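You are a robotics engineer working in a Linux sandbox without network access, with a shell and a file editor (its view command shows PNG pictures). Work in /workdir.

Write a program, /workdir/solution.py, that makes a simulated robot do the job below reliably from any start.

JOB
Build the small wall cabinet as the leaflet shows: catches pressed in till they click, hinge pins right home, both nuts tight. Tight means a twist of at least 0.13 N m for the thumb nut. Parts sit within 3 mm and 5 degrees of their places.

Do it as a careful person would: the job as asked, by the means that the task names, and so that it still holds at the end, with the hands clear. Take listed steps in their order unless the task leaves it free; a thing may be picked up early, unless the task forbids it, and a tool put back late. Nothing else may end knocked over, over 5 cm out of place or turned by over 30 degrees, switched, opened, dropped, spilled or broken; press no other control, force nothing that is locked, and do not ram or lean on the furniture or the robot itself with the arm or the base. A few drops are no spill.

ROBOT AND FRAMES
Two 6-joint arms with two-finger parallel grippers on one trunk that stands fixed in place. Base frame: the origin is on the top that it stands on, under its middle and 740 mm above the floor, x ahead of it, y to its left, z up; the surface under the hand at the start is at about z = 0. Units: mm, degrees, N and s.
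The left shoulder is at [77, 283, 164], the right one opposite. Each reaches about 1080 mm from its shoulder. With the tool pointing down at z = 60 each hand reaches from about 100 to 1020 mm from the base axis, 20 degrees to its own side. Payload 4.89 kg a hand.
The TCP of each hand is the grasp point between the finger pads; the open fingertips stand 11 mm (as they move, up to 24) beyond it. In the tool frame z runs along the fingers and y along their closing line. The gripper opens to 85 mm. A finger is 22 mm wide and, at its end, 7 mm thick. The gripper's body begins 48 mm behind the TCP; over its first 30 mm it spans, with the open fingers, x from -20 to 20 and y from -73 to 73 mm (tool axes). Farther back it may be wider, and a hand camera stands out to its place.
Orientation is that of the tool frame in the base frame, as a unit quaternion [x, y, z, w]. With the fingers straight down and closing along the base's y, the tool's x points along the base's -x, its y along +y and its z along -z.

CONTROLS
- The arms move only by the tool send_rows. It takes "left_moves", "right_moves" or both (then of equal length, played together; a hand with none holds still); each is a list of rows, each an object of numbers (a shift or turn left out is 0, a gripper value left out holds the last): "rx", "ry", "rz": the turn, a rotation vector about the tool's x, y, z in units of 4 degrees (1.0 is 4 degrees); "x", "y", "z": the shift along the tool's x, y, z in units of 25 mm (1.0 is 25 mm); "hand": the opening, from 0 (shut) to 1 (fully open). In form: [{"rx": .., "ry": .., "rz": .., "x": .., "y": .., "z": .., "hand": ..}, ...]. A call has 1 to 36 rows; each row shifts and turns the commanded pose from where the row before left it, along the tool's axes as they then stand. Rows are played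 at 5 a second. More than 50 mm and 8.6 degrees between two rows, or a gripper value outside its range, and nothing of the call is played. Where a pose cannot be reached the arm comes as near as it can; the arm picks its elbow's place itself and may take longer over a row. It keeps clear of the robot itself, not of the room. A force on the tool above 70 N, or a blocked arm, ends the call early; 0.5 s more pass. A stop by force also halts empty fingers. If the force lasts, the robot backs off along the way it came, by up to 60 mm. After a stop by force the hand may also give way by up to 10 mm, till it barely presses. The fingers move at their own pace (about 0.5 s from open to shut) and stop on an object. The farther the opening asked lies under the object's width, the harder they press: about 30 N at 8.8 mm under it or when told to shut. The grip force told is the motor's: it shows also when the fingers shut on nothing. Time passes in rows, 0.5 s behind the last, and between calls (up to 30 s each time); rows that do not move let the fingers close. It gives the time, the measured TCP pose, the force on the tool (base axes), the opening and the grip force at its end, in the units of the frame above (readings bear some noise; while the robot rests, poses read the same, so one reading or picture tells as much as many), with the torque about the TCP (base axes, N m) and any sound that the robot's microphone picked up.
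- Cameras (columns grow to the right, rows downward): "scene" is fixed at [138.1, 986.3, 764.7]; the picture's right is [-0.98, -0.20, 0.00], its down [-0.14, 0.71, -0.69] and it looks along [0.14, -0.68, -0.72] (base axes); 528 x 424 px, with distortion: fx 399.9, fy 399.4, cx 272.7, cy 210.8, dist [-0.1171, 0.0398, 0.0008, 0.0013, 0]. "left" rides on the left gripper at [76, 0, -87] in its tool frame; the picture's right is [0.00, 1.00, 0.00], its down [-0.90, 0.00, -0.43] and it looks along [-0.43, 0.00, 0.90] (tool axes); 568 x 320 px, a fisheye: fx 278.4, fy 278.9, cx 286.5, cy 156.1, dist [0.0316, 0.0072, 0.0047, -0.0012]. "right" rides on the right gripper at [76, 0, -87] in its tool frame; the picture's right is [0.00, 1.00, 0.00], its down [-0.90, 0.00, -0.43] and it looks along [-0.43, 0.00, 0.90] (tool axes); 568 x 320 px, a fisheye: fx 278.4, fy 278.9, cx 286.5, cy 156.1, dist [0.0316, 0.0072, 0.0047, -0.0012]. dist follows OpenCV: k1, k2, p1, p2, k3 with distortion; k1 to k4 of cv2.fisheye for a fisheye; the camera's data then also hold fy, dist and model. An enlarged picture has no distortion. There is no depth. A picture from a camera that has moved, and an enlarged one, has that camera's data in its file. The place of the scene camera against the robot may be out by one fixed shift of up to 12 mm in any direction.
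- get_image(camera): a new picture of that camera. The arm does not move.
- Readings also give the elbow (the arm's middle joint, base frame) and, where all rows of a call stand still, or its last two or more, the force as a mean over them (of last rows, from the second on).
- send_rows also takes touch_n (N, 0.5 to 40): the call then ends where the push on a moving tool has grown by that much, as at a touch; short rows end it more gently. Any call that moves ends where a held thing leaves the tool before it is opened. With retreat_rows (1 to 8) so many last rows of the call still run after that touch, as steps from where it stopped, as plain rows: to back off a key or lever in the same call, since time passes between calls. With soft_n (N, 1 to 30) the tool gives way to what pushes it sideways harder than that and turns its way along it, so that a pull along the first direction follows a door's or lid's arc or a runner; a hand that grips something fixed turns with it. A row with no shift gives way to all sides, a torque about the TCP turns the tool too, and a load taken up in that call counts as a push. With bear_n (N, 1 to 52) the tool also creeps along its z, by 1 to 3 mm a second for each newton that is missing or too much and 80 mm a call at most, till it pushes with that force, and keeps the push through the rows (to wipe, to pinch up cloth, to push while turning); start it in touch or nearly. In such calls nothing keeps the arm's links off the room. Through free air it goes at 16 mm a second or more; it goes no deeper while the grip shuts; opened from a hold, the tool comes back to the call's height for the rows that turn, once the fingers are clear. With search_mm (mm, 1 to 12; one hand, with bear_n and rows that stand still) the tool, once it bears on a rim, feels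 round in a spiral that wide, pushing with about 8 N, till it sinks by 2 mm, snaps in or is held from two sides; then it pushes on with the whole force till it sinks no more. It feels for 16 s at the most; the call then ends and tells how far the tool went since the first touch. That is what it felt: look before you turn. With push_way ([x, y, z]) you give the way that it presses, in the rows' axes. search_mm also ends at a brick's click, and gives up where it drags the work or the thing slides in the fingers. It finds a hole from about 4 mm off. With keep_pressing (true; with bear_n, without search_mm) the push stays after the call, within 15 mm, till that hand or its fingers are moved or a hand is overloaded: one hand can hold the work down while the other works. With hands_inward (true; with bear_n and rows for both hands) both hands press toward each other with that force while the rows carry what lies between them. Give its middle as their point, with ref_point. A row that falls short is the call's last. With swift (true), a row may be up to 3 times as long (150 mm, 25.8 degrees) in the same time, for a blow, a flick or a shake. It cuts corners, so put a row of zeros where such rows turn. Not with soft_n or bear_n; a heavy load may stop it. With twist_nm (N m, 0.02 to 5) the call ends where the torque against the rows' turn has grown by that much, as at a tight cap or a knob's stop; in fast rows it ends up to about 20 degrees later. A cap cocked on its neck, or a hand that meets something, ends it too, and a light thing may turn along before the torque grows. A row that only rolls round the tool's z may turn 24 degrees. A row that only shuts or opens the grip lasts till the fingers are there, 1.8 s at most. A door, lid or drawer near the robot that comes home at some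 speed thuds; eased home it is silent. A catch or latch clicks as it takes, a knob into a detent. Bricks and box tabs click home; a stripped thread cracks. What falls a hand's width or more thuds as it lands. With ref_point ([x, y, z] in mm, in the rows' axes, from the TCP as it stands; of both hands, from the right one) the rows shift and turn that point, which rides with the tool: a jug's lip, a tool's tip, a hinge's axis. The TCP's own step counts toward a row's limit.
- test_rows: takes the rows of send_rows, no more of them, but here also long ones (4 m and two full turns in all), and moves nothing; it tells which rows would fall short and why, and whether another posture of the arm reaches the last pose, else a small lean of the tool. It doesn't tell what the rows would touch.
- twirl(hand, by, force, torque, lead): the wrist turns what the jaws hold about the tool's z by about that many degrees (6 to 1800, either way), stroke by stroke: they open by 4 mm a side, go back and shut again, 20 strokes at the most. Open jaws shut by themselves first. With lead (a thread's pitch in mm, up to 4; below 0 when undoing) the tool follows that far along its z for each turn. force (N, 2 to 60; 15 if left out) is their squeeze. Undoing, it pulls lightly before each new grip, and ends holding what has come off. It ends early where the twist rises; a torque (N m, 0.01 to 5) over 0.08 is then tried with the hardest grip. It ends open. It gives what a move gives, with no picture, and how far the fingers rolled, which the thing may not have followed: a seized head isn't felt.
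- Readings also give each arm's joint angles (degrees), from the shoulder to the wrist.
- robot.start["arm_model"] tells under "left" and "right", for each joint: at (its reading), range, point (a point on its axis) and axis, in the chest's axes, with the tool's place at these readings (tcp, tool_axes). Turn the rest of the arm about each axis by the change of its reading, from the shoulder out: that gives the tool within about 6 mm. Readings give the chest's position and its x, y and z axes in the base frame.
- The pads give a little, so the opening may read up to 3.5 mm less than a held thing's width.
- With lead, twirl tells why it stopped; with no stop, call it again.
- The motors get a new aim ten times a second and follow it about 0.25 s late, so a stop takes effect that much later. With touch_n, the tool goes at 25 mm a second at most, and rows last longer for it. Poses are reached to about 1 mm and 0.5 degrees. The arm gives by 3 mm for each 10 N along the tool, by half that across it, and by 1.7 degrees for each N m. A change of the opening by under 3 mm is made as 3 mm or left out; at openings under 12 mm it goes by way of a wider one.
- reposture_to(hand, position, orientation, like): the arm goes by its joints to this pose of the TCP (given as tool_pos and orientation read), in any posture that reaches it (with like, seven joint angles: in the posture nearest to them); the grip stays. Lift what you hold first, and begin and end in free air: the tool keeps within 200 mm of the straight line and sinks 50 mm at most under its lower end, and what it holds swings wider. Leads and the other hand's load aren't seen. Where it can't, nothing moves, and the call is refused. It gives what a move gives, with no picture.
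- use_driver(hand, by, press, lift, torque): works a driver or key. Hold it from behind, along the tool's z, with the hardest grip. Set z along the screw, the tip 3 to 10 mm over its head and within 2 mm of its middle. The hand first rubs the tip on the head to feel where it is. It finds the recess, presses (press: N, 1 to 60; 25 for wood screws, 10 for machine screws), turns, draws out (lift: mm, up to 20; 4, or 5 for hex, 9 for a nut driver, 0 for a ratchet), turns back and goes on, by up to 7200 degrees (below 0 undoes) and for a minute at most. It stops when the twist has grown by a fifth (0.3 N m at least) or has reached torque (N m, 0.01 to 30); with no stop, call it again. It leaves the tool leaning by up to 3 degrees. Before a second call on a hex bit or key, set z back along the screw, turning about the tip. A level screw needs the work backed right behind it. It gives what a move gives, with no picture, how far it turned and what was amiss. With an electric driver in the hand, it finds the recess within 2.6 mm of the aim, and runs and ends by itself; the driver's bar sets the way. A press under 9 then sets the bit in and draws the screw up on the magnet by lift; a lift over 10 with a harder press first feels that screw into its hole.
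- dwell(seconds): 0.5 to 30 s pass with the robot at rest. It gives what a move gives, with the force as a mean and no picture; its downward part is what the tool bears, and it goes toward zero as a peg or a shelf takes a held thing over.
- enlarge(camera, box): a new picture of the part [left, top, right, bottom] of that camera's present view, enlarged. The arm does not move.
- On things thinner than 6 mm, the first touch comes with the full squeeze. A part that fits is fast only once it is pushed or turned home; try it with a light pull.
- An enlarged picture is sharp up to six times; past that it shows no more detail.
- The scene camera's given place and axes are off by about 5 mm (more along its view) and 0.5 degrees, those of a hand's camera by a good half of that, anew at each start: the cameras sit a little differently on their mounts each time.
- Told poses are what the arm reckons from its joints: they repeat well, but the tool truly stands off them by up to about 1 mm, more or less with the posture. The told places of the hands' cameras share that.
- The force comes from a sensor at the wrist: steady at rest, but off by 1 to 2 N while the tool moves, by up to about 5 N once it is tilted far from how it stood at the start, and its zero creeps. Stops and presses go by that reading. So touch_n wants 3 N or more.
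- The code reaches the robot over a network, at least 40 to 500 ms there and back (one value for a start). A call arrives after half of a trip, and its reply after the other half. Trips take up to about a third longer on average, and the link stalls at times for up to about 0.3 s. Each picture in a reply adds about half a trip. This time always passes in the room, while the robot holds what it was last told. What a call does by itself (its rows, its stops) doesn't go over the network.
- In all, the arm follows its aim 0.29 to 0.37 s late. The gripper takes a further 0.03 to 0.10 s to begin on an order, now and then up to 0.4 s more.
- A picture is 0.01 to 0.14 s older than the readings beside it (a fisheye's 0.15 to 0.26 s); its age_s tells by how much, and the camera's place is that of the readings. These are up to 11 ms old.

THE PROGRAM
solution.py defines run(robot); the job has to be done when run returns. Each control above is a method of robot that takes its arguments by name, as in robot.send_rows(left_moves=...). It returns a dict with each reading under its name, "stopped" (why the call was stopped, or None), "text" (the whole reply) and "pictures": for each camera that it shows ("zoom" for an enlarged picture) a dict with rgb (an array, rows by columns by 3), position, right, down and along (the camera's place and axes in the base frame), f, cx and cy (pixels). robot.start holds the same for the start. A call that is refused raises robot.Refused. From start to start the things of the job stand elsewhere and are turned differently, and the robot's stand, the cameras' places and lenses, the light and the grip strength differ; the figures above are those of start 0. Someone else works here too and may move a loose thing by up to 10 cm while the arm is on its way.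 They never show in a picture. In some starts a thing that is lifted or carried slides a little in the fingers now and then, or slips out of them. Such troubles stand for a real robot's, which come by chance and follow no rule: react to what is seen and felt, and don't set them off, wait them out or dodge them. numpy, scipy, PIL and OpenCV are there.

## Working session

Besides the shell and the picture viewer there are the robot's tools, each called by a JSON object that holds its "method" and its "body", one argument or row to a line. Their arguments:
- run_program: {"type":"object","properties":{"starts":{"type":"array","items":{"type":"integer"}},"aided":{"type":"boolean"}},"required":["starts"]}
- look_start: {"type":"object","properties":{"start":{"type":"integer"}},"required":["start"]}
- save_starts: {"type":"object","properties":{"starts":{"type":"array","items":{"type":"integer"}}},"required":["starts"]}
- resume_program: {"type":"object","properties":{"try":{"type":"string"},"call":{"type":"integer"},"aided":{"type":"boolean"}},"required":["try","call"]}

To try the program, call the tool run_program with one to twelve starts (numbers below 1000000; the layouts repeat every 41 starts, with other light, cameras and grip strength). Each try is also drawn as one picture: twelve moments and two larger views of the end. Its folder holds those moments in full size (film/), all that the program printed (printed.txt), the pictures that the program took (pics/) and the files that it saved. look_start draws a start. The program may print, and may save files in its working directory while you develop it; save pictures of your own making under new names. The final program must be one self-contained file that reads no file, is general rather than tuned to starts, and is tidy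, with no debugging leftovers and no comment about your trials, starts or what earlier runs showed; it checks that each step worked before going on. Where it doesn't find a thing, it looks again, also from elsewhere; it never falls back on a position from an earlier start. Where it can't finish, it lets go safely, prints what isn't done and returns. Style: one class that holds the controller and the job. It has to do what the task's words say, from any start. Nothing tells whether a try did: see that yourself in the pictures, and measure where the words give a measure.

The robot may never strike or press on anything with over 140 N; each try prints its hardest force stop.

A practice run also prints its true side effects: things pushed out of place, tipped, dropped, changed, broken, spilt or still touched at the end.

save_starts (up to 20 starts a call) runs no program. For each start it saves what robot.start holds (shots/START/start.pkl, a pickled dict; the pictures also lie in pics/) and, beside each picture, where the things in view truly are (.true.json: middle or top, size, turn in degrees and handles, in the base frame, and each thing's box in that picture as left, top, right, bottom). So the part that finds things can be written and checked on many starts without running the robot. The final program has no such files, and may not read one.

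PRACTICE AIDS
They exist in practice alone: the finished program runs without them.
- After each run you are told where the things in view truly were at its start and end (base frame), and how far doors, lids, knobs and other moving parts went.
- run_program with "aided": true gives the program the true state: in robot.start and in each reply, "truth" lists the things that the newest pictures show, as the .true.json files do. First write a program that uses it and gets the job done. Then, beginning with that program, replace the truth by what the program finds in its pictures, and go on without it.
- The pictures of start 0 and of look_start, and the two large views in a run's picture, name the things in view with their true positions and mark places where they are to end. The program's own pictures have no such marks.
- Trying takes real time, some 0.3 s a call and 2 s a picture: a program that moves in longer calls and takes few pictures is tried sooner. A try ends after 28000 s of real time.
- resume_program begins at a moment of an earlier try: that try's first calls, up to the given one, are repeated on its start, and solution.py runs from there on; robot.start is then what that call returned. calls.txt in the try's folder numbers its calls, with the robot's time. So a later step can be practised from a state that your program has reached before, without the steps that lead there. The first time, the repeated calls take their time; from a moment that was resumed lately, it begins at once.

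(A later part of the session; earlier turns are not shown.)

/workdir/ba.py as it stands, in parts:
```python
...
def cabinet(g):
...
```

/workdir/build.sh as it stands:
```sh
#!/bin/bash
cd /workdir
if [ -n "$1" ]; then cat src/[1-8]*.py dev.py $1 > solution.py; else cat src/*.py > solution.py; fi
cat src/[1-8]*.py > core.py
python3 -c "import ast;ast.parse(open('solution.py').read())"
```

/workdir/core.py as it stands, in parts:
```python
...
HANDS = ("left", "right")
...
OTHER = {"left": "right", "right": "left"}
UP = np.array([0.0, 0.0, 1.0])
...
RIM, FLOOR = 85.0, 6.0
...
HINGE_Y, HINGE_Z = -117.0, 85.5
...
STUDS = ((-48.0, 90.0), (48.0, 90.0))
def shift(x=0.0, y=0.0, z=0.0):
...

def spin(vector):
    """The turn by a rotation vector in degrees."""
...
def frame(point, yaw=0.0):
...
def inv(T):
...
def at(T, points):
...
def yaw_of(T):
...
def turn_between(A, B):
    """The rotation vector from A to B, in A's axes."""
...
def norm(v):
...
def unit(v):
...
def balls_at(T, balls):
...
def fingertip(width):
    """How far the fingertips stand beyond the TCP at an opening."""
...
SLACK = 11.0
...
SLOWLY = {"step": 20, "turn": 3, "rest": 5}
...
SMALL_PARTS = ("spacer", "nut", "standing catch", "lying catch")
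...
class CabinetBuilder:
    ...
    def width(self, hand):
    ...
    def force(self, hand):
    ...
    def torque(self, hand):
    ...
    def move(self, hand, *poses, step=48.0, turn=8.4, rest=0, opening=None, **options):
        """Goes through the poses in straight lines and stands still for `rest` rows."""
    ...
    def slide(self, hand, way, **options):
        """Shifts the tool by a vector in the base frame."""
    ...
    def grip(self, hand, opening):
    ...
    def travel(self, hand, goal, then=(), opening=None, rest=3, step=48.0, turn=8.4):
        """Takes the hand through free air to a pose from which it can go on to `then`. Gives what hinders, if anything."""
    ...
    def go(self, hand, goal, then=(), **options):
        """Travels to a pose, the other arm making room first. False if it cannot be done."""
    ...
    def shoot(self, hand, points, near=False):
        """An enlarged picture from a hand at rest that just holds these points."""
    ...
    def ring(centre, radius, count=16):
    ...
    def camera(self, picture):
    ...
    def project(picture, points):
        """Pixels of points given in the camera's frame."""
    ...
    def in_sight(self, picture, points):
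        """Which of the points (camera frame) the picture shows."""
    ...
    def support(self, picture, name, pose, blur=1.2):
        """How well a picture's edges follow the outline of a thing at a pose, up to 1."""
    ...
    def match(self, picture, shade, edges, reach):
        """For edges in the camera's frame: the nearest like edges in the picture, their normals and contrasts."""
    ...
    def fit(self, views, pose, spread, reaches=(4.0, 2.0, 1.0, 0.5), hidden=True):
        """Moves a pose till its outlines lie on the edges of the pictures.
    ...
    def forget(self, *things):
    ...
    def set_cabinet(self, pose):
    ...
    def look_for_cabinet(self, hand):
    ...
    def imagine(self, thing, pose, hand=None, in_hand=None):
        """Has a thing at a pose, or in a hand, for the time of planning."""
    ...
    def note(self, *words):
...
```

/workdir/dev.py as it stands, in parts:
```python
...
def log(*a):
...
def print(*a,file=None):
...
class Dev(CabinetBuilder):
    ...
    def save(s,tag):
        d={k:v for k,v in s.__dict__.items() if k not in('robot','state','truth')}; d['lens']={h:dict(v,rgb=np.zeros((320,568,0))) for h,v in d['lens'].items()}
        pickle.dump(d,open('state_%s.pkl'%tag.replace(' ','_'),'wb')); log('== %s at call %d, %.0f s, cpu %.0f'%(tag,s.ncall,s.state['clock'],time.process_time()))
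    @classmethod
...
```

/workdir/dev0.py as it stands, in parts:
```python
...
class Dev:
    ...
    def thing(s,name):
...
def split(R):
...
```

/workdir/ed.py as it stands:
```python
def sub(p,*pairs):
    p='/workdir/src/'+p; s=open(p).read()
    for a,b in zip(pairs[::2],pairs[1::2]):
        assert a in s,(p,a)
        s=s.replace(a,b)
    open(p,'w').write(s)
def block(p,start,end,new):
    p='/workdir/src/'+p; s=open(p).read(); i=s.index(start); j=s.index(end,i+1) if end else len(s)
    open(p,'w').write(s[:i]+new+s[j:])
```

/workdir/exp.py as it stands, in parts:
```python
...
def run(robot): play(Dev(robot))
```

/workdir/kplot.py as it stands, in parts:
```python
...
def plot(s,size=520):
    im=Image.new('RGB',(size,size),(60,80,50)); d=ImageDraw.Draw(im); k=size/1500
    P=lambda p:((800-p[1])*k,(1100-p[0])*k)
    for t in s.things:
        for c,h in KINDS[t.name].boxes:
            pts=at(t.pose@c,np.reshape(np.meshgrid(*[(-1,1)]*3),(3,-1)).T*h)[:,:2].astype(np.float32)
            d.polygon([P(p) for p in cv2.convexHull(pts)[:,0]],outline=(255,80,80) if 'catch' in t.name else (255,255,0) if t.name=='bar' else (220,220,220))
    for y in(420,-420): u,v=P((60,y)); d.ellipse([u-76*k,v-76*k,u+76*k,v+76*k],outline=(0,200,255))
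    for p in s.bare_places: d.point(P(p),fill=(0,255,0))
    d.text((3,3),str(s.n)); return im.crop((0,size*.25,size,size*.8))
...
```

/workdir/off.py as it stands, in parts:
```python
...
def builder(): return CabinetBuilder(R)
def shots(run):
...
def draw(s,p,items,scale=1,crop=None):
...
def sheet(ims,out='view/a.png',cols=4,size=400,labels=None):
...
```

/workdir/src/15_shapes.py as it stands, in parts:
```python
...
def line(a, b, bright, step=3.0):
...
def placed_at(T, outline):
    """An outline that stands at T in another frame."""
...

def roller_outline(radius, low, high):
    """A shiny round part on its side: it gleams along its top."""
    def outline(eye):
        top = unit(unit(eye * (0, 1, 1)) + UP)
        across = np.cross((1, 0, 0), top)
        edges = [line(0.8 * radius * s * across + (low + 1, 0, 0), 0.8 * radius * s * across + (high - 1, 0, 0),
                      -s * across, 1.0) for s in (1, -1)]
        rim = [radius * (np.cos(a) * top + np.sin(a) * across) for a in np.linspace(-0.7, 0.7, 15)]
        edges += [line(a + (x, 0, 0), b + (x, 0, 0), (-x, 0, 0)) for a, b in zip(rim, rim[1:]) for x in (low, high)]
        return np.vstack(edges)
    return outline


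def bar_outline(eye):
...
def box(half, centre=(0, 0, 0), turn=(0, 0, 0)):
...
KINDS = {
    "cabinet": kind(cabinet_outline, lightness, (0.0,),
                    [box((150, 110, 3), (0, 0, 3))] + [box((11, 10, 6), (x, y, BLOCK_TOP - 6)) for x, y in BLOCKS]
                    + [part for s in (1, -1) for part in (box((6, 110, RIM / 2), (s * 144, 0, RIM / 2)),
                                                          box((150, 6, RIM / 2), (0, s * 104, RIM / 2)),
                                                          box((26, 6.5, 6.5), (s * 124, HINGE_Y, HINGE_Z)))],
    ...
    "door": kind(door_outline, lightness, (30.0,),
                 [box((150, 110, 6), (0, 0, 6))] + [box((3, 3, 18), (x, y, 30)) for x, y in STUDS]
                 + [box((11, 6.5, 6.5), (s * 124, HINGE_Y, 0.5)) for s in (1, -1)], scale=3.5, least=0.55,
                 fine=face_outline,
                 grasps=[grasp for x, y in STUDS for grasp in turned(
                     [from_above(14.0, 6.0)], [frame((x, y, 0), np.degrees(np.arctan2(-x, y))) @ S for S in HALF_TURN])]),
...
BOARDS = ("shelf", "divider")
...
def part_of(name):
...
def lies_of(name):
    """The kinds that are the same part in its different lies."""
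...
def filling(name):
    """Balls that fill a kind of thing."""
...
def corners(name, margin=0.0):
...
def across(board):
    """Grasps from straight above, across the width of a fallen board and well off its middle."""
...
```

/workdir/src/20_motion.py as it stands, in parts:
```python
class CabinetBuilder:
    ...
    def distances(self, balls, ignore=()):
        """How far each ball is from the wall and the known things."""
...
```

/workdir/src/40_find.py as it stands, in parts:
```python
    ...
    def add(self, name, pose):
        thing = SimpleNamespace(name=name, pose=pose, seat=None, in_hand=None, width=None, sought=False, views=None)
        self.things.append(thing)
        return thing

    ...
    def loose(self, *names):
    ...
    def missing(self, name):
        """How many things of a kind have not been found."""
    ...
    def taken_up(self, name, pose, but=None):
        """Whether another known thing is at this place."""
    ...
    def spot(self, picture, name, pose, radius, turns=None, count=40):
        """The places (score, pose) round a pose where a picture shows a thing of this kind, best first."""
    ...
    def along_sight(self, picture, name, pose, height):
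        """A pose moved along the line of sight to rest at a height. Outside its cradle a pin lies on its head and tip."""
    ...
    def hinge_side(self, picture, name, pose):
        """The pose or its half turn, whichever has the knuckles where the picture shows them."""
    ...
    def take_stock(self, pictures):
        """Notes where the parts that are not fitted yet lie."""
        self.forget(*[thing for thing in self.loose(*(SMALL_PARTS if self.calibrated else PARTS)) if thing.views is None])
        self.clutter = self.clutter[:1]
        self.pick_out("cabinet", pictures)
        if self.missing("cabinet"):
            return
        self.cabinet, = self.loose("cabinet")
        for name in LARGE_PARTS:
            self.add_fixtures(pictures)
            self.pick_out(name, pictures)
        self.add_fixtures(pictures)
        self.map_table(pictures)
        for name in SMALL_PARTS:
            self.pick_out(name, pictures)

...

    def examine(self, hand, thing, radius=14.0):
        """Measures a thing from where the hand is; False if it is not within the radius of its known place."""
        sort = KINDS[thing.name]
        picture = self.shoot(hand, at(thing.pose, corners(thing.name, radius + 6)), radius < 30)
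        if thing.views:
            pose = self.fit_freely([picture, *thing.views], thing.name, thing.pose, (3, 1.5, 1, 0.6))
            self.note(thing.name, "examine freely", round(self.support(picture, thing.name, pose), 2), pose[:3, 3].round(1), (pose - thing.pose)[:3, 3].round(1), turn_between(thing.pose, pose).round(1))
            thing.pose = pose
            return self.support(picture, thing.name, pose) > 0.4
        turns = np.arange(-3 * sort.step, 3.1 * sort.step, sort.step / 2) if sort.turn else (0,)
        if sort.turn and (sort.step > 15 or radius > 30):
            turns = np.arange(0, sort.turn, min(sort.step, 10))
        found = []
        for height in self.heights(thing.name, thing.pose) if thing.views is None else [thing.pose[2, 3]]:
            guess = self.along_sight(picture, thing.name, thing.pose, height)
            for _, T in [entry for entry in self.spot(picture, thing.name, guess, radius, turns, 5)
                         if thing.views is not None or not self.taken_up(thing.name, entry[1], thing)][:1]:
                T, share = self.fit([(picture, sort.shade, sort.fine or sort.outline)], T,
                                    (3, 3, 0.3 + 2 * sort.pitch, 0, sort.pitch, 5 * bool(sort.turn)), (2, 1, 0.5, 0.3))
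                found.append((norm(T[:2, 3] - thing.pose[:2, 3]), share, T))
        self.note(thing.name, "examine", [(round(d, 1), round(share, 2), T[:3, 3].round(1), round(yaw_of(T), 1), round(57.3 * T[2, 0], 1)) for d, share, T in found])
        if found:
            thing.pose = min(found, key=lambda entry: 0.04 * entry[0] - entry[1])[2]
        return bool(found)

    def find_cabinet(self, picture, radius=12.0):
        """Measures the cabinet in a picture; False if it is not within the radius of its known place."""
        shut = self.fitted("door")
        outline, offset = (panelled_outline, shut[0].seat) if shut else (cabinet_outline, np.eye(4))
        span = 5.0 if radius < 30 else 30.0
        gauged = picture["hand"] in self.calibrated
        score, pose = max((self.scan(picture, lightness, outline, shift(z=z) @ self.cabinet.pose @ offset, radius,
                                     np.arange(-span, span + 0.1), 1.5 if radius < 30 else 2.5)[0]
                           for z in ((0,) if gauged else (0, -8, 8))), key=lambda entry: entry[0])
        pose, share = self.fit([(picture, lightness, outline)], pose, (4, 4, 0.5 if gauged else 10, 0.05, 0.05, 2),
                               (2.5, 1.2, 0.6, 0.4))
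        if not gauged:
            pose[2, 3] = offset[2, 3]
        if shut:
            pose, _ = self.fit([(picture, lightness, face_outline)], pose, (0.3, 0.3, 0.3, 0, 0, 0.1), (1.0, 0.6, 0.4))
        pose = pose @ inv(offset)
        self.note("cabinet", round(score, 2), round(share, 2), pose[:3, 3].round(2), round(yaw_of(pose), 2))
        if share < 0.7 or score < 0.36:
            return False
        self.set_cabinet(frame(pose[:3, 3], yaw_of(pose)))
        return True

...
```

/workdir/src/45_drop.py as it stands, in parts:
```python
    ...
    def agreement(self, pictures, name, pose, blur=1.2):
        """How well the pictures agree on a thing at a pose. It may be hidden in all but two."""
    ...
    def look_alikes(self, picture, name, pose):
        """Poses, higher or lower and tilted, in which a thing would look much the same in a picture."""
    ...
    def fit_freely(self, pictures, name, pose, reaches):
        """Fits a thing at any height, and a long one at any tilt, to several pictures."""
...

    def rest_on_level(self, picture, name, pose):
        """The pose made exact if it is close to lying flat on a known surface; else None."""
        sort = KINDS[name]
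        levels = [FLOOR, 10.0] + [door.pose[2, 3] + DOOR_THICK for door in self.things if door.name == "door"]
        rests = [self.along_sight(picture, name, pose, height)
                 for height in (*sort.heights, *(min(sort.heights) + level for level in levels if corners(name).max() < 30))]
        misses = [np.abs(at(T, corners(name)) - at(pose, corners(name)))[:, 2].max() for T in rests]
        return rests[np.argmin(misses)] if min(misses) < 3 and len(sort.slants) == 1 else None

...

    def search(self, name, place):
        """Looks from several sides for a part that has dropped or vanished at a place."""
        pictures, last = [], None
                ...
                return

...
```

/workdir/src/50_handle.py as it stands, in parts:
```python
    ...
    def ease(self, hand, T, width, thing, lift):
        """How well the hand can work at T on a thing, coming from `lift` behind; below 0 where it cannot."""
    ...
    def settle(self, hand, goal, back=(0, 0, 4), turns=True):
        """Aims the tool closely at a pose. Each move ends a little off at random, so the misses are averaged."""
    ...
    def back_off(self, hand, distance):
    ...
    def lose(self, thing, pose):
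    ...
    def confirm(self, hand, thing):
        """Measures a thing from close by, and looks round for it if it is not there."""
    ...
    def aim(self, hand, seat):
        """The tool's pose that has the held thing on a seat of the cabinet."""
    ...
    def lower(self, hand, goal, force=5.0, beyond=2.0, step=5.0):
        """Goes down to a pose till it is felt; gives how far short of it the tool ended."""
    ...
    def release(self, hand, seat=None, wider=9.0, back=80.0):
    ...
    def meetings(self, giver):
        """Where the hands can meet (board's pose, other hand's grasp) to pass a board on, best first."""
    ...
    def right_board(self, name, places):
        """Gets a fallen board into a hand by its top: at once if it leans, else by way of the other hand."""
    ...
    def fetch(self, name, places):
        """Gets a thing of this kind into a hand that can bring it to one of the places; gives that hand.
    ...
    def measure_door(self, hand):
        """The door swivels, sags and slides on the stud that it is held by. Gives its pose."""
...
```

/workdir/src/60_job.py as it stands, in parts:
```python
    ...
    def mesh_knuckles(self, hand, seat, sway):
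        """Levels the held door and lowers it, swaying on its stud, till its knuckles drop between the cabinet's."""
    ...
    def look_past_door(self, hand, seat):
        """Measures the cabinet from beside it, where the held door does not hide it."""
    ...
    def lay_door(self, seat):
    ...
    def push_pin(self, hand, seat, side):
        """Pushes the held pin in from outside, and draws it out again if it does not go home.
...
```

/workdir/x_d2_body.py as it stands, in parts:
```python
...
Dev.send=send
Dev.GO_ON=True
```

View /workdir/view/a.png

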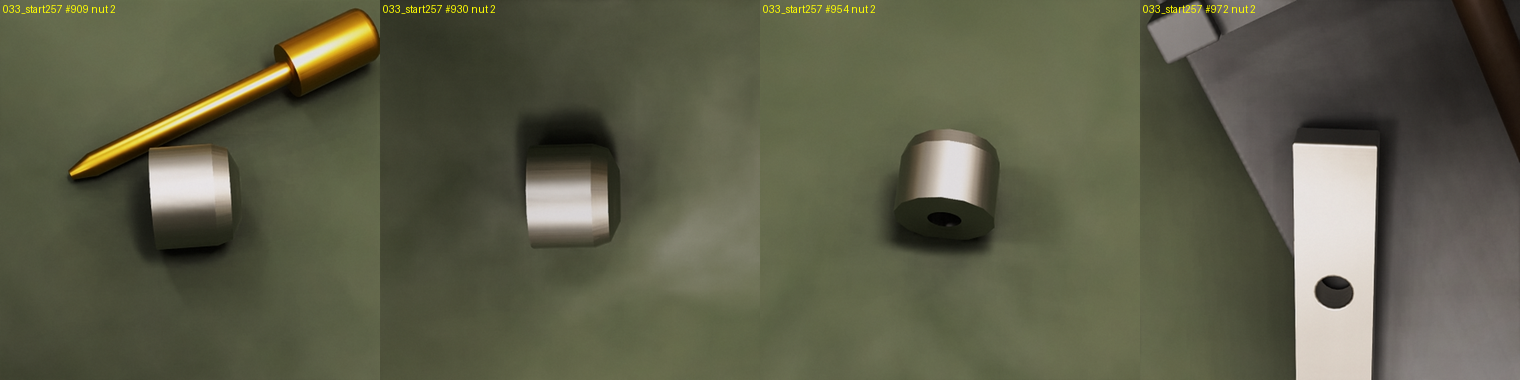

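```bash
cd /workdir && cp -r src src_bak_033 && cat > e.py <<'E'
from ed import *
sub('15_shapes.py',
'''                 [box((150, 110, 6), (0, 0, 6))] + [box((3, 3, 18), (x, y, 30)) for x, y in STUDS]
                 + [box((11, 6.5, 6.5), (s * 124, HINGE_Y, 0.5)) for s in (1, -1)], scale=3.5, least=0.55,
                 fine=face_outline,
''','''                 [box((150, 110, 3), (0, 0, 3))] + [box((3, 3, 18), (x, y, 30)) for x, y in STUDS]
                 + [part for s in (1, -1) for part in (box((150, 20, 6), (0, s * 90, 6)), box((20, 70, 6), (s * 130, 0, 6)),
                                                       box((11, 6.5, 6.5), (s * 124, HINGE_Y, 0.5)))],
                 scale=3.5, least=0.55, fine=face_outline,
''',
'''def roller_outline(radius, low, high):
    """A shiny round part on its side: it gleams along its top."""''','''def roller_outline(radius, low, high, bands=(0.8,)):
    """A shiny round part on its side: it gleams along its top, and darkens across the bands."""''',
'''        edges = [line(0.8 * radius * s * across + (low + 1, 0, 0), 0.8 * radius * s * across + (high - 1, 0, 0),
                      -s * across, 1.0) for s in (1, -1)]
''','''        sides = [(radius * (s * band * across + np.sqrt(0.64 - min(band, 0.8) ** 2) * top), -s * across)
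                 for band in bands for s in (1, -1)]
        edges = [line(side + (low + 1, 0, 0), side + (high - 1, 0, 0), inwards, 1.0) for side, inwards in sides]
''')
sub('20_motion.py')
sub('40_find.py',
'''sought=False, views=None)''','''sought=False, views=[])''',
'''if thing.views is None])
        self.clutter''','''if not thing.views])
        self.clutter''')
block('40_find.py','    def examine(','    def find_cabinet(','''    def refine(self, picture, name, pose):
        """Fits a thing that rests on a level surface to a picture."""
        sort = KINDS[name]
        return self.fit([(picture, sort.shade, sort.fine or sort.outline)], pose,
                        (3, 3, 0.3 + 2 * sort.pitch, 0, sort.pitch, 5 * bool(sort.turn)), (2, 1, 0.5, 0.3))

    def examine(self, hand, thing, radius=14.0):
        """Measures a thing from where the hand is; False if it is not within the radius of its known place."""
        sort = KINDS[thing.name]
        picture = self.shoot(hand, at(thing.pose, corners(thing.name, radius + 6)), radius < 30)
        if thing.views:
            return self.examine_dropped(picture, thing)
        turns = np.arange(-3 * sort.step, 3.1 * sort.step, sort.step / 2) if sort.turn else (0,)
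        if sort.turn and (sort.step > 15 or radius > 30):
            turns = np.arange(0, sort.turn, min(sort.step, 10))
        found = []
        for height in self.heights(thing.name, thing.pose):
            guess = self.along_sight(picture, thing.name, thing.pose, height)
            spots = [T for _, T in self.spot(picture, thing.name, guess, radius, turns, 5)
                     if not self.taken_up(thing.name, T, thing)]
            found += [self.refine(picture, thing.name, T) for T in spots[:1]]
        self.note(thing.name, "examine", [(round(norm((T - thing.pose)[:2, 3]), 1), round(share, 2), T[:3, 3].round(1), round(yaw_of(T), 1), round(57.3 * T[2, 0], 1)) for T, share in found])
        if found:
            thing.pose = max(found, key=lambda fit: fit[1] - 0.04 * norm((fit[0] - thing.pose)[:2, 3]))[0]
        return bool(found)

''')
block('45_drop.py','    def rest_on_level(','    def search(','''    def ground(self, point):
        """The height of the known surface under a point."""
        column = np.linspace((*point[:2], 0, 0), (*point, 0), 200)
        return column[self.distances(column, self.loose("leaflet")) < 0, 2].max(initial=0.0)

    def rest(self, picture, name, pose, but=None):
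        """The pose nearest to this one in which a thing lies flat on a known surface, and how far off that is."""
        sort = KINDS[name]
        with self.imagine(but or SimpleNamespace(), shift(z=-1000)):
            grounds = [self.ground(place) for place in self.ring(pose[:3, 3], 4, 4)]
        heights = [*sort.heights, *(min(sort.heights) + ground for ground in grounds if is_small(name))]
        rests = [self.along_sight(picture, name, pose, height) for height in heights]
        misses = [np.abs(at(T, corners(name)) - at(pose, corners(name)))[:, 2].max() for T in rests]
        return rests[np.argmin(misses)], min(misses)

    def is_room_for(self, name, pose):
        """Whether a thing can be at a pose, for all that is known to be there."""
        inside = balls_at(pose, filling(name) * (1, 1, 1, 0))
        return np.median(self.distances(inside, self.loose("rack", "strip"))) > (8 if name in BOARDS else 2) \\
            and at(pose, corners(name))[:, 2].min() > -6 \\
            and all(norm((pose - other.pose)[:2, 3]) > 13 for other in self.loose(*lies_of(name)))

    def candidates(self, name, pictures):
        """The poses (merit, name, pose, best pictures) that the best sightings of a thing come to."""
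        sightings = [(score, picture, T) for picture in pictures for score, T in self.sightings(picture, name)]
        tried = []
        for _, picture, T in sorted(sightings, key=lambda sighting: -sighting[0]):
            if len(tried) < 16 and not any(other is picture and norm((T - U)[:2, 3]) < 7 for other, U in tried):
                tried.append((picture, T))
                near = [other for other in pictures if norm((other["tool"] - T)[:2, 3]) < 0.8 * other["tool"][2, 3] + 60]
                T = max(self.look_alikes(picture, name, T), key=lambda U: self.agreement(near, name, U, 2.5))
                views = sorted(near, key=lambda other: -self.support(other, name, T, 2.5))[:3]
                T = self.fit_freely(views, name, T, (8, 5, 3, 1.5, 1) if corners(name).max() > 30 else (2, 1))
                doubts = sum(other == name and norm(place - T[:2, 3]) < 12 for other, place in self.mistaken)
                aloft = corners(name).max() < 30 and self.rest(picture, name, T)[1] > 6
                yield (self.agreement(near, name, T) - 0.15 * doubts - 0.25 * aloft, name, T,
                       [view for view in views if self.support(view, name, T) > 0.35])

    def find_dropped(self, part, pictures):
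        """Adds the missing things of a part, in whatever lie and at whatever height the pictures agree on."""
        found = [entry for name in lies_of(part) if self.missing(part) for entry in self.candidates(name, pictures)]
        self.note("dropped?", *["%s %.2f %s %d" % (n, m, T[:3, 3].round(), yaw_of(T)) for m, n, T, _ in sorted(found, key=lambda entry: -entry[0]) if self.is_room_for(n, T)][:6])
        for merit, name, pose, views in sorted(found, key=lambda entry: -entry[0]):
            if merit > 0.55 and self.missing(name) and self.is_room_for(name, pose):
                rest, miss = self.rest(views[0], name, pose)
                pose = rest if miss < 3 else pose
                self.add(name, self.hinge_side(views[0], name, pose) if name == "door" else pose).views = views

    def examine_dropped(self, picture, thing):
        """Measures a dropped thing in a close picture and in those that it was found in; False if it is not there."""
        thing.pose = self.fit_freely([picture, *thing.views], thing.name, thing.pose, (3, 1.5, 1, 0.6))
        rest, miss = self.rest(picture, thing.name, thing.pose, thing)
        if miss < 3:
            thing.pose, _ = self.refine(picture, thing.name, rest)
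        self.note(thing.name, "examine freely", round(self.support(picture, thing.name, thing.pose), 2), thing.pose[:3, 3].round(1), round(yaw_of(thing.pose)), round(miss, 1))
        return self.support(picture, thing.name, thing.pose) > 0.4

''')
E
grep -n "views" src/*.py | grep -v "^src/45\|^src/35" | cut -c1-170
```

```text
src/40_find.py:5:        thing = SimpleNamespace(name=name, pose=pose, seat=None, in_hand=None, width=None, sought=False, views=None)
src/40_find.py:146:        self.forget(*[thing for thing in self.loose(*(SMALL_PARTS if self.calibrated else PARTS)) if thing.views is None])
src/40_find.py:163:        for views in VIEWS:
src/40_find.py:164:            for hand, place, yaw in views:
src/40_find.py:180:        if thing.views:
src/40_find.py:181:            pose = self.fit_freely([picture, *thing.views], thing.name, thing.pose, (3, 1.5, 1, 0.6))
src/40_find.py:189:        for height in self.heights(thing.name, thing.pose) if thing.views is None else [thing.pose[2, 3]]:
src/40_find.py:192:                         if thing.views is not None or not self.taken_up(thing.name, entry[1], thing)][:1]:
src/40_find.py:266:        views = []
src/40_find.py:272:            views.append((picture, lightness, lambda eye, width=picture["width"]: finger_outline(width)))
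src/40_find.py:273:        roughly = [self.fit(views[:1], shift(z=z), (6, 6, 0, 0, 0, 0), (7, 3, 1), hidden=False)[0] for z in (0, -7, 7)]
src/40_find.py:274:        fingers, share = max((self.fit(views, T, (4, 4, 4, 0, 0, 0.5), (3, 1.5, 0.6, 0.3), hidden=False) for T in roughly),
src/50_handle.py:90:        if thing.sought or thing.views is not None \
src/50_handle.py:119:        if thing.name in BOARDS and thing.views is None:
src/50_handle.py:190:        thing.pose, thing.views = frame((*thing.pose[:2, 3], places[chosen][2, 3]), yaw_of(thing.pose @ turn)), None
src/50_handle.py:317:            if awry and (not self.loose(name) or any(thing.views is not None for thing in awry)):
src/50_handle.py:323:            choices.sort(key=lambda choice: (choice[1].views is None, -choice[0][0][0] if choice[0] else 0))
src/50_handle.py:328:                if relays_left and thing.views is not None and self.shift_nearer(thing, places):
src/50_handle.py:387:        views = [(picture, lightness, placed_at(inv(stud), face_outline)),
src/50_handle.py:393:            fits.append(self.fit(views, pose, (0.3, 0.3, 0.5, 0.6, 0.6, 2), (3, 1.5, 0.7, 0.4)))
src/60_job.py:93:        views = [self.cabinet.pose @ S @ shift(-x, 0, 215) @ DOWN for x in (10, 50, -30) for S in HALF_TURN]
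src/60_job.py:94:        for hand, view in sorted(product(HANDS, views), key=lambda way: -self.ease(*way, 85, None, 0)):
```

```bash
cd /workdir && python3 - <<'E'
s=open('e.py').read()
s=s.replace('''        column = np.linspace((*point[:2], 0, 0), (*point, 0), 200)
        return column[self.distances(column, self.loose("leaflet")) < 0, 2].max(initial=0.0)''','''        column = np.linspace((*point[:2], 0, 0), (*point, 0), 200)
        return column[self.distances(column, self.loose("leaflet", *filter(is_small, KINDS))) < 0, 2].max(initial=0.0)''')
s=s.replace('''def rest(self, picture, name, pose, but=None):''','''def rest(self, picture, name, pose):''')
s=s.replace('''        with self.imagine(but or SimpleNamespace(), shift(z=-1000)):
            grounds = [self.ground(place) for place in self.ring(pose[:3, 3], 4, 4)]
        heights = [*sort.heights, *(min(sort.heights) + ground for ground in grounds if is_small(name))]
''','''        heights = [min(sort.heights) + self.ground(place) for place in self.ring(pose[:3, 3], 4, 4) if is_small(name)]
''').replace('for height in heights]\n        misses','for height in (*sort.heights, *heights)]\n        misses')
s=s.replace('thing.name, thing.pose, thing)\n        if miss','thing.name, thing.pose)\n        if miss')
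s+='''
sub('15_shapes.py','def across(board):','def is_small(name):\\n    return np.ptp(corners(name), axis=0).max() < 100\\n\\n\\ndef across(board):')
sub('45_drop.py',' and name != "door"\\n','\\n',
"""        if part_of(name) in self.lost:
            self.search(name, self.lost.pop(part_of(name)))
""","""        if self.missing(name) and part_of(name) in self.lost:
            self.search(name, self.lost[part_of(name)])
""")
block('50_handle.py','    def confirm(','        error = inv(self.pose(hand))',\'\'\'    def confirm(self, hand, thing):
        """Measures a thing from close by, and looks round for it if it is not there."""
        if self.examine(hand, thing):
            return
        self.mistaken.append((thing.name, thing.pose[:2, 3]))
        if thing.views:
            self.forget(thing)
        elif thing.sought or not (self.go(hand, shift(z=110) @ self.pose(hand)) and self.examine(hand, thing, 120)):
            self.lose(thing, thing.pose)
        thing.sought = True
        raise RuntimeError("the " + thing.name + " was not where it had been seen")

    def close_on(self, hand, goal, width, way):
        """Comes the last of the way to a grasp and shuts the fingers; True if they hold something of that width."""
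        self.settle(hand, goal @ shift(z=-way))
        end = self.pose(hand) @ shift(z=way)
        for _ in range(2):
            self.move(hand, end, touch_n=6, step=5, rest=2)
            if at(inv(goal), self.pose(hand)[:3, 3])[2] > -3:
                self.grip(hand, 0)
                break
        self.note("  grip", self.width(hand), self.force(hand), at(inv(goal), self.pose(hand)[:3, 3]).round(2))
        return width - 2.3 < self.width(hand) < width + 1.5

    def take(self, hand, thing, grasp, width, turn):
        """Measures a thing from behind its grasp, grips it and lifts it."""
        planned = thing.pose @ turn @ grasp
        self.confirm(hand, thing)
        goal = thing.pose @ turn @ grasp
        if norm((goal - planned)[:3, 3]) > 2 and self.ease(hand, goal, width + SLACK, thing, 100) < 0:
            raise RuntimeError("the " + thing.name + " has to be taken in another way")
        tips = at(goal, [(x, y, fingertip(width)) for x in (-11, 11) for y in (-width / 2, width / 2)])
        goal = shift(z=max(0.8 - tips[:, 2].min(), 0)) @ goal
        if not self.close_on(hand, goal, width, 28):
            self.grip(hand, width + SLACK)
            self.back_off(hand, 80)
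            self.confirm(hand, thing)
            self.hindered.append((hand, goal))
            raise RuntimeError("the grip missed the " + thing.name)
\'\'\')
sub('50_handle.py',
'thing.name in BOARDS and thing.views is None','thing.name in BOARDS and not thing.views',
'yaw_of(thing.pose @ turn)), None','yaw_of(thing.pose @ turn)), []',
'any(thing.views is not None for thing in awry)','any(thing.views for thing in awry)',
'(choice[1].views is None, ','(not choice[1].views, ',
'relays_left and thing.views is not None and','relays_left and thing.views and',
"""        raise RuntimeError("no hand can bring the " + name)
""","""        doubtful = [thing for thing in self.loose(name) if thing.views]
        self.mistaken += [(name, thing.pose[:2, 3]) for thing in doubtful]
        self.forget(*doubtful)
        raise RuntimeError("no hand can bring the " + name)
""",
"""        if self.move(hand, goal, step=15, touch_n=8, rest=3)["stopped"]:
""","""        reply = self.move(hand, goal, step=15, touch_n=8, rest=3)
        if reply["stopped"] or "out of reach" in reply["text"]:
""",
"""        small = np.ptp(corners(thing.name), axis=0).max() < 100
""","",'spots if small and spots','spots if spots and is_small(thing.name)',
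"""            if not giver:
                raise RuntimeError("no hand can take the " + board.name)
""","""            if not giver:
                self.doubt(board)
                raise RuntimeError("no hand can take the " + board.name)
""")
block('50_handle.py','    def hand_over(','    def right_board(',\'\'\'    def sight_board(self, taker, giver):
        """The pose of a board that may have swivelled in the giver's fingers, as the other hand sees it."""
        board = self.held[giver]
        pivot = shift(inv(board.in_hand)[0, 3])
        pose = self.pose(giver) @ board.in_hand @ pivot
        view = (self.shoot(taker, at(pose @ inv(pivot), corners(board.name, 25))), yellowness,
                placed_at(inv(pivot), KINDS[board.name].outline))
        seen, share = max((self.fit([view], pose @ spin(UP * turn), (2, 2, 0, 0, 0, 3), hidden=False)
                           for turn in (0, 4, -4, 8, -8, 12, -12)), key=lambda fit: fit[1])
        self.note("  handed", round(share, 2), (inv(pose) @ seen)[:3, 3].round(2), turn_between(pose, seen).round(1))
        return (seen if share > 0.5 else pose) @ inv(pivot)

    def hand_over(self, giver):
        """Passes a board that is held across its width to the other hand, which takes it by its top."""
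        board, taker = self.held[giver], OTHER[giver]
        for pose, grasp in self.meetings(giver)[:10]:
            if self.go(giver, pose @ inv(board.in_hand), **SLOWLY) \\\\
                    and not self.travel(taker, pose @ grasp @ shift(z=-100), [pose @ grasp], opening=45):
                if self.close_on(taker, self.sight_board(taker, giver) @ grasp, 6.0, 32):
                    board.in_hand, board.width, self.held = inv(grasp), 6.0, {giver: None, taker: board}
                    self.grip(giver, 85)
                    self.back_off(giver, 90)
                    return
                self.grip(taker, 45)
                self.back_off(taker, 100)
        raise RuntimeError("the " + part_of(board.name) + " could not be passed to the other hand")

\'\'\')
sub('50_handle.py','pose @ grasp, 30, giving','pose @ grasp, 45, giving',
"""        doubtful = [thing for thing in self.loose(name) if thing.views]
        self.mistaken += [(name, thing.pose[:2, 3]) for thing in doubtful]
        self.forget(*doubtful)
""","""        self.doubt(*self.loose(name))
""",
"""        self.mistaken.append((thing.name, thing.pose[:2, 3]))
        if thing.views:
            self.forget(thing)
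        elif thing.sought or not (self.go(hand, shift(z=110) @ self.pose(hand)) and self.examine(hand, thing, 120)):
            self.lose(thing, thing.pose)
""","""        self.doubt(thing)
        if not thing.views and (thing.sought or not self.go(hand, shift(z=110) @ self.pose(hand))
                                or not self.examine(hand, thing, 120)):
            self.lose(thing, thing.pose)
""",
"""    def check_load(""","""    def doubt(self, *things):
        \\"\\"\\"Marks the places of things as doubtful. Dropped ones have to be found anew.\\"\\"\\"
        self.mistaken += [(thing.name, thing.pose[:2, 3]) for thing in things]
        self.forget(*[thing for thing in things if thing.views])

    def check_load(""")
block('60_job.py','        if abs(relief) < 0.18:','    def look_past_door(',\'\'\'        if abs(relief) < 0.15:
            short = self.lower(hand, goal, 5, 3, 2.5)
            self.note("  short", round(short, 2), self.force(hand), self.torque(hand))
            askew = turn_between(self.measure_door(hand), self.cabinet.pose)
            self.note("  askew", askew.round(2))
            if short < 3.5 and norm(askew) < 1.5:
                return True
        self.slide(hand, UP * (goal[2, 3] + 24 - self.pose(hand)[2, 3]), step=4, rest=4)
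        return False

\'\'\')
block('60_job.py','    def lay_door(','    def push_pin(',\'\'\'    def lies_flat(self, hand, door):
        with suppress(RuntimeError):
            view = (self.look_for_cabinet(hand), lightness, face_outline)
            pose, _ = self.fit([view], door.pose, (3, 3, 5, 2, 2, 1), (3, 1.5, 0.7, 0.4))
            self.note("  lies", round(_, 2), (pose - door.pose)[:3, 3].round(1), turn_between(door.pose, pose).round(1))
            return pose[2, 3] < RIM + 4 and norm(turn_between(door.pose, pose)) < 2
        return False

    def set_door(self):
        seat = frame((0, 0, RIM))
        hand = self.fetch("door", [self.cabinet.pose @ seat])
        self.measure_door(hand)
        self.look_past_door(hand, seat)
        if not self.go(hand, shift(z=30) @ self.aim(hand, seat), [self.aim(hand, seat)], **SLOWLY):
            raise RuntimeError("no way to the cabinet with the door")
        if not any(self.mesh_knuckles(hand, seat, sway) for sway in (1.5, 0.0, 2.4)):
            raise RuntimeError("the door's knuckles did not go between the cabinet's")
        door, body = self.held[hand], self.cabinet.pose
        self.release(hand, seat, 20, 100)
        if not self.lies_flat(hand, door):
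            self.set_cabinet(body)
            self.lose(door, door.pose)
            raise RuntimeError("the door does not lie flat on the cabinet")

\'\'\')
'''
open('e.py','w').write(s)
E
PYTHONPATH=. python3 e.py && python3 - <<'E'
s=open('/workdir/dev.py').read()
s=s.replace("""        pickle.dump(d,open('state_""","""        for t in s.things:
            for p in t.views:
                for k in [k for k in p if not isinstance(k,str)]: del p[k]
        pickle.dump(d,open('state_""")
open('/workdir/dev.py','w').write(s)
E
sed -i 's/Dev.GO_ON=True/Dev.GO_ON=False/' x_d2_body.py; ./build.sh && python3 -c "import core" && sed -n 85,125p src/50_handle.py
```

```text
            self.held[hand] = None
            self.lose(thing, self.pose(hand) @ thing.in_hand)
            self.note("LOST", thing.name, self.pose(hand)[:3, 3])
            self.back_off(hand, np.clip(170 - self.pose(hand)[2, 3], 1, 90))
            raise RuntimeError("the " + thing.name + " slipped out of the fingers")

    def confirm(self, hand, thing):
        """Measures a thing from close by, and looks round for it if it is not there."""
        if self.examine(hand, thing):
            return
        self.doubt(thing)
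        if not thing.views and (thing.sought or not self.go(hand, shift(z=110) @ self.pose(hand))
                                or not self.examine(hand, thing, 120)):
            self.lose(thing, thing.pose)
        thing.sought = True
        raise RuntimeError("the " + thing.name + " was not where it had been seen")

    def close_on(self, hand, goal, width, way):
        """Comes the last of the way to a grasp and shuts the fingers; True if they hold something of that width."""
        self.settle(hand, goal @ shift(z=-way))
        end = self.pose(hand) @ shift(z=way)
        for _ in range(2):
            self.move(hand, end, touch_n=6, step=5, rest=2)
            if at(inv(goal), self.pose(hand)[:3, 3])[2] > -3:
                self.grip(hand, 0)
                break
        self.note("  grip", self.width(hand), self.force(hand), at(inv(goal), self.pose(hand)[:3, 3]).round(2))
        return width - 2.3 < self.width(hand) < width + 1.5

    def take(self, hand, thing, grasp, width, turn):
        """Measures a thing from behind its grasp, grips it and lifts it."""
        planned = thing.pose @ turn @ grasp
        self.confirm(hand, thing)
        goal = thing.pose @ turn @ grasp
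        if norm((goal - planned)[:3, 3]) > 2 and self.ease(hand, goal, width + SLACK, thing, 100) < 0:
            raise RuntimeError("the " + thing.name + " has to be taken in another way")
        tips = at(goal, [(x, y, fingertip(width)) for x in (-11, 11) for y in (-width / 2, width / 2)])
        goal = shift(z=max(0.8 - tips[:, 2].min(), 0)) @ goal
        if not self.close_on(hand, goal, width, 28):
            self.grip(hand, width + SLACK)
            self.back_off(hand, 80)
```

```bash
cd /workdir && cat > e.py <<'E'
from ed import *
sub('50_handle.py',
"""        self.doubt(*self.loose(name))
""","""        self.doubt(*[thing for thing in self.loose(name) if thing.views or name in SMALL_PARTS])
""",
'''        """Marks the places of things as doubtful. Dropped ones have to be found anew."""
''','''        """Forgets things, and trusts their places less when it looks for them anew."""
''','self.forget(*[thing for thing in things if thing.views])','self.forget(*things)',
"""        self.doubt(thing)
        if not thing.views and (thing.sought or not self.go(hand, shift(z=110) @ self.pose(hand))
                                or not self.examine(hand, thing, 120)):
            self.lose(thing, thing.pose)
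""","""        if thing.views:
            self.doubt(thing)
        elif thing.sought or not (self.go(hand, shift(z=110) @ self.pose(hand)) and self.examine(hand, thing, 120)):
            self.doubt(thing)
            self.lose(thing, thing.pose)
""")
E
PYTHONPATH=. python3 e.py; ./build.sh; cat > dt2.py <<'E'
"""offline find_dropped on the searches of a run: dt2.py 033 parts [starts]"""
from off import *
import re,time
want=sys.argv[2].split(','); only=sys.argv[3].split(',') if len(sys.argv)>3 else None
ims=[];labs=[]
for r in sorted(glob.glob('runs/%s_*'%sys.argv[1])):
    if only and r.split('start')[1] not in only: continue
    last=0; ev=[]; part=None
    for l in open(r+'/log.txt'):
        m=re.match(r'#(\d+) SETBACK',l)
        if m: last=int(m.group(1))
        m=re.match(r'== .* at call (\d+)',l)
        if m: last=int(m.group(1))
        m=re.match(r'#(\d+) dropped\? ([a-z ]+) 0',l)
        if m and part_of(m.group(2)) in want and (not ev or ev[-1][0]!=last): ev.append((last,int(m.group(1)),m.group(2),l))
    if not ev: continue
    P=shots(r)
    for a,b,n,l in ev[:int(os.environ.get('N',3))]:
        ps=[p for p in P if a<p['call']<=b]; s=builder(); s.calibrated=set(HANDS)
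        for p in ps: s.mount[p['hand']]=p['mount']
        for nm,pose,seat,ih,held in ps[-1]['things']: s.add(nm,pose).seat=seat
        notes=[]; s.note=lambda *w:notes.append(w); k=len(s.things); t0=time.time(); s.find_dropped(n,ps)
        T={t['name']:(t['centre'],t.get('tilt'),t.get('yaw')) for p in ps for t in p['truth'] if part_of(n) in t['name']}
        print(r[5:],b,list(T.values()),'%.0fs'%(time.time()-t0),'=>',[(t.name,t.pose[:3,3].round().tolist()) for t in s.things[k:]],'\n     ',*notes[0][1:6],sep=' ',flush=True)
        for t in s.things[k:]: ims.append(draw(s,t.views[0],[(t.pose,KINDS[t.name].outline,(255,0,255))],4,max(90,int(3.5*corners(t.name).max())))); labs.append('%s %d %s'%(r[-3:],b,t.name))
sheet(ims,'view/a.png',cols=6,size=250,labels=labs)
E
python3 dt2.py 033 nut,spacer 2>&1 | cut -c1-250
```

```text
/workdir/core.py:269: RuntimeWarning: invalid value encountered in sqrt
  sides = [(radius * (s * band * across + np.sqrt(0.64 - min(band, 0.8) ** 2) * top), -s * across)
Traceback (most recent call last):
  File "/workdir/dt2.py", line 22, in <module>
    notes=[]; s.note=lambda *w:notes.append(w); k=len(s.things); t0=time.time(); s.find_dropped(n,ps)
                                                                                 ~~~~~~~~~~~~~~^^^^^^
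  File "/workdir/core.py", line 1394, in find_dropped
    found = [entry for name in lies_of(part) if self.missing(part) for entry in self.candidates(name, pictures)]
                                                                                ~~~~~~~~~~~~~~~^^^^^^^^^^^^^^^^
  File "/workdir/core.py", line 1378, in candidates
    sightings = [(score, picture, T) for picture in pictures for score, T in self.sightings(picture, name)]
                                                                             ~~~~~~~~~~~~~~^^^^^^^^^^^^^^^
  File "/workdir/core.py", line 1354, in sightings
    yield from self.spot(picture, name, pose, reach, count=12 // len(sort.slants) + 2)
               ~~~~~~~~~^^^^^^^^^^^^^^^^^^^^^^^^^^^^^^^^^^^^^^^^^^^^^^^^^^^^^^^^^^^^^^
  File "/workdir/core.py", line 1084, in spot
    return [(score, T) for score, T in self.scan(picture, sort.shade, sort.outline, pose, radius, turns, scale, count)
                                       ~~~~~~~~~^^^^^^^^^^^^^^^^^^^^^^^^^^^^^^^^^^^^^^^^^^^^^^^^^^^^^^^^^^^^^^^^^^^^^^
  File "/workdir/core.py", line 937, in scan
    level = at(pose, outline(at(inv(pose), eye))[:, :3])[:, 2].mean()
                     ~~~~~~~^^^^^^^^^^^^^^^^^^^^
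  File "/workdir/core.py", line 271, in outline
    edges = [line(side + (low + 1, 0, 0), side + (high - 1, 0, 0), inwards, 1.0) for side, inwards in sides]
             ~~~~^^^^^^^^^^^^^^^^^^^^^^^^^^^^^^^^^^^^^^^^^^^^^^^^^^^^^^^^^^^^^^^
  File "/workdir/core.py", line 116, in line
    count = max(1, int(norm(b - a) / step))
                   ~~~^^^^^^^^^^^^^^^^^^^^
ValueError: cannot convert float NaN to integer
```

```bash
cd /workdir && cat > t.py <<'E'
from off import *
ims=[];labs=[]
def crops(run,a,b,part):
    for p in shots('runs/'+run):
        if a<p['call']<=b:
            s=builder(); s.mount[p['hand']]=p['mount']
            for t in p['truth']:
                if part in t['name'] and (t.get('tilt') or 0)>60:
                    c=np.array(t['centre'],float); P=at(inv(s.camera(p)),c[None]); 
                    if not s.in_sight(p,P)[0]: continue
                    u,v=s.project(p,P)[0]; r=22*p['f']/P[0,2]
                    ims.append(Image.fromarray(p['rgb'].astype('u1')).crop((u-r,v-r,u+r,v+r)).resize((200,200),Image.BICUBIC)); labs.append('%s %d %s'%(run[-3:],p['call'],t.get('yaw')))
crops('033_start257',885,970,'nut'); crops('033_start251',0,999,'spacer'); crops('033_start275',0,400,'spacer')
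print(len(ims)); sheet(ims[:40],cols=10,size=150,labels=labs)
E
python3 t.py
```

```text
22
```

View /workdir/view/a.png

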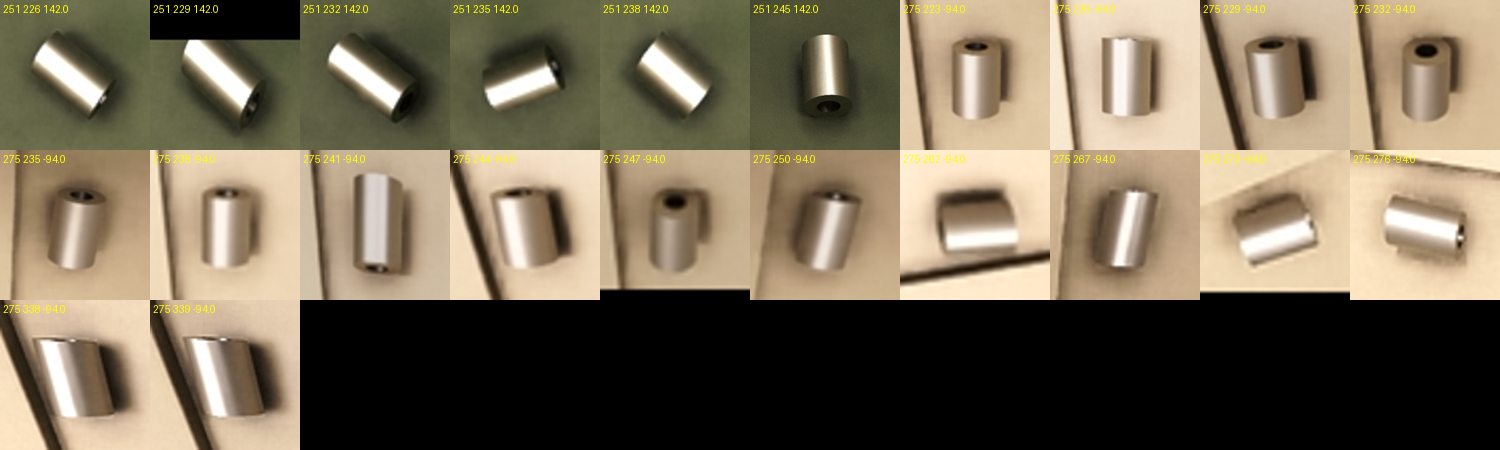

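```bash
cd /workdir && cat > e.py <<'E'
from ed import *
block('15_shapes.py','def roller_outline(','def bar_outline(','''def roller_outline(radius, low, high):
    """A shiny round part on its side: it gleams along its top and darkens from there to either side."""
    def outline(eye):
        top = unit(unit(eye * (0, 1, 1)) + UP)
        across = np.cross((1, 0, 0), top)
        sides = [(radius * (np.cos(a) * top + np.sin(a) * across), -np.sign(a) * across) for a in (-0.9, -0.55, 0.55, 0.9)]
        edges = [line(side + (low + 1, 0, 0), side + (high - 1, 0, 0), inwards, 1.5) for side, inwards in sides]
        rim = [radius * (np.cos(a) * top + np.sin(a) * across) for a in np.linspace(-0.6, 0.6, 13)]
        edges += [line(a + (x, 0, 0), b + (x, 0, 0), (-x, 0, 0)) for a, b in zip(rim, rim[1:]) for x in (low, high)]
        return np.vstack(edges)
    return outline


''')
E
PYTHONPATH=. python3 e.py; ./build.sh; N=5 python3 dt2.py 033 nut,spacer 2>&1 | cut -c1-250
```

```text
033_start248 370 [([156.0, 490.0, 9.0], 0, 170.0)] 11s => [('nut', [219.0, 116.0, 8.0])] 
      nut 0.91 [219. 116.   8.] 0 nut 0.91 [219. 116.   8.] 0 nut 0.91 [219. 116.   8.] 0 nut 0.91 [219. 116.   8.] 0 nut 0.91 [219. 116.   9.] 0
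033_start251 238 [([51.0, 69.0, 10.0], 0, 162.0)] 9s => [('lying spacer', [23.0, 125.0, 7.0])] 
      lying spacer 0.84 [ 23. 124.   6.] 50 lying spacer 0.83 [ 23. 125.   8.] 51 lying spacer 0.83 [ 23. 123.   4.] 50 lying spacer 0.82 [ 24. 124.   8.] 51 lying spacer 0.79 [ 24. 123.   5.] 47
033_start251 406 [([317.0, 320.0, 9.0], 0, -7.0)] 13s => [('nut', [317.0, 319.0, 8.0])] 
      nut 0.92 [318. 319.   8.] 0 nut 0.92 [318. 319.   8.] 0 nut 0.92 [318. 319.   8.] 0 nut 0.91 [318. 320.   7.] 0 nut 0.91 [317. 319.   9.] 0
033_start257 422 [([170.0, 83.0, 10.0], 0, -123.0)] 10s => [('spacer', [170.0, 82.0, 10.0])] 
      spacer 0.93 [170.  82.   9.] 0 spacer 0.93 [170.  82.   9.] 0 spacer 0.93 [170.  82.   9.] 0 spacer 0.93 [170.  82.   9.] 0 spacer 0.93 [170.  82.  10.] 0
033_start257 904 [([191.0, 539.0, 9.0], 0, 148.0)] 7s => [('lying nut', [162.0, -56.0, 6.0])] 
      lying nut 0.85 [162. -56.   6.] -17 lying nut 0.84 [161. -56.   7.] 163 lying nut 0.83 [161. -57.   9.] 157 lying nut 0.09 [ 329. -137.  119.] -24 lying nut 0.07 [ 317. -127.  135.] -19
033_start257 951 [([191.0, 539.0, 9.0], 0, 148.0)] 5s => [('lying nut', [229.0, -176.0, 6.0])] 
      lying nut 0.82 [ 229. -176.    6.] -178 lying nut 0.81 [ 229. -175.    6.] 179 lying nut 0.81 [ 229. -175.    7.] -178 lying nut 0.80 [ 229. -176.    8.] -171 nut 0.79 [ 230. -176.    4.] 0
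033_start257 969 [([191.0, 539.0, 9.0], 0, 148.0)] 5s => [('lying nut', [230.0, -176.0, 7.0])] 
      lying nut 0.83 [ 230. -176.    7.] 1 lying nut 0.82 [ 229. -176.    8.] -171 lying nut 0.82 [ 229. -176.    9.] -178 nut 0.81 [ 230. -176.    5.] 0 nut 0.78 [ 230. -176.    5.] 0
033_start260 443 [([43.0, 97.0, 10.0], 0, 132.0)] 8s => [('spacer', [479.0, -125.0, 10.0])] 
      spacer 0.94 [ 479. -125.   13.] 0 spacer 0.94 [ 479. -125.   13.] 0 spacer 0.94 [ 479. -125.   13.] 0 spacer 0.94 [ 479. -125.   13.] 0 spacer 0.93 [ 479. -125.   11.] 0
033_start260 946 [([438.0, -163.0, 9.0], 0, 69.0)] 16s => [('nut', [438.0, -164.0, 8.0])] 
      nut 0.91 [ 438. -163.   10.] 0 nut 0.91 [ 438. -163.   10.] 0 nut 0.91 [ 438. -163.   10.] 0 nut 0.91 [ 438. -163.   10.] 0 nut 0.91 [ 438. -163.   10.] 0
033_start275 235 [([346.0, -42.0, 98.0], 90, -94.0)] 10s => [] 
      lying spacer 0.45 [ 239. -138.   22.] 0 lying spacer 0.35 [ 356. -261.   28.] -1 lying spacer 0.32 [ 335. -278.    5.] 0 lying spacer 0.12 [ 196. -115.   53.] 1 lying spacer 0.12 [ 354. -220.   28.] 0
```

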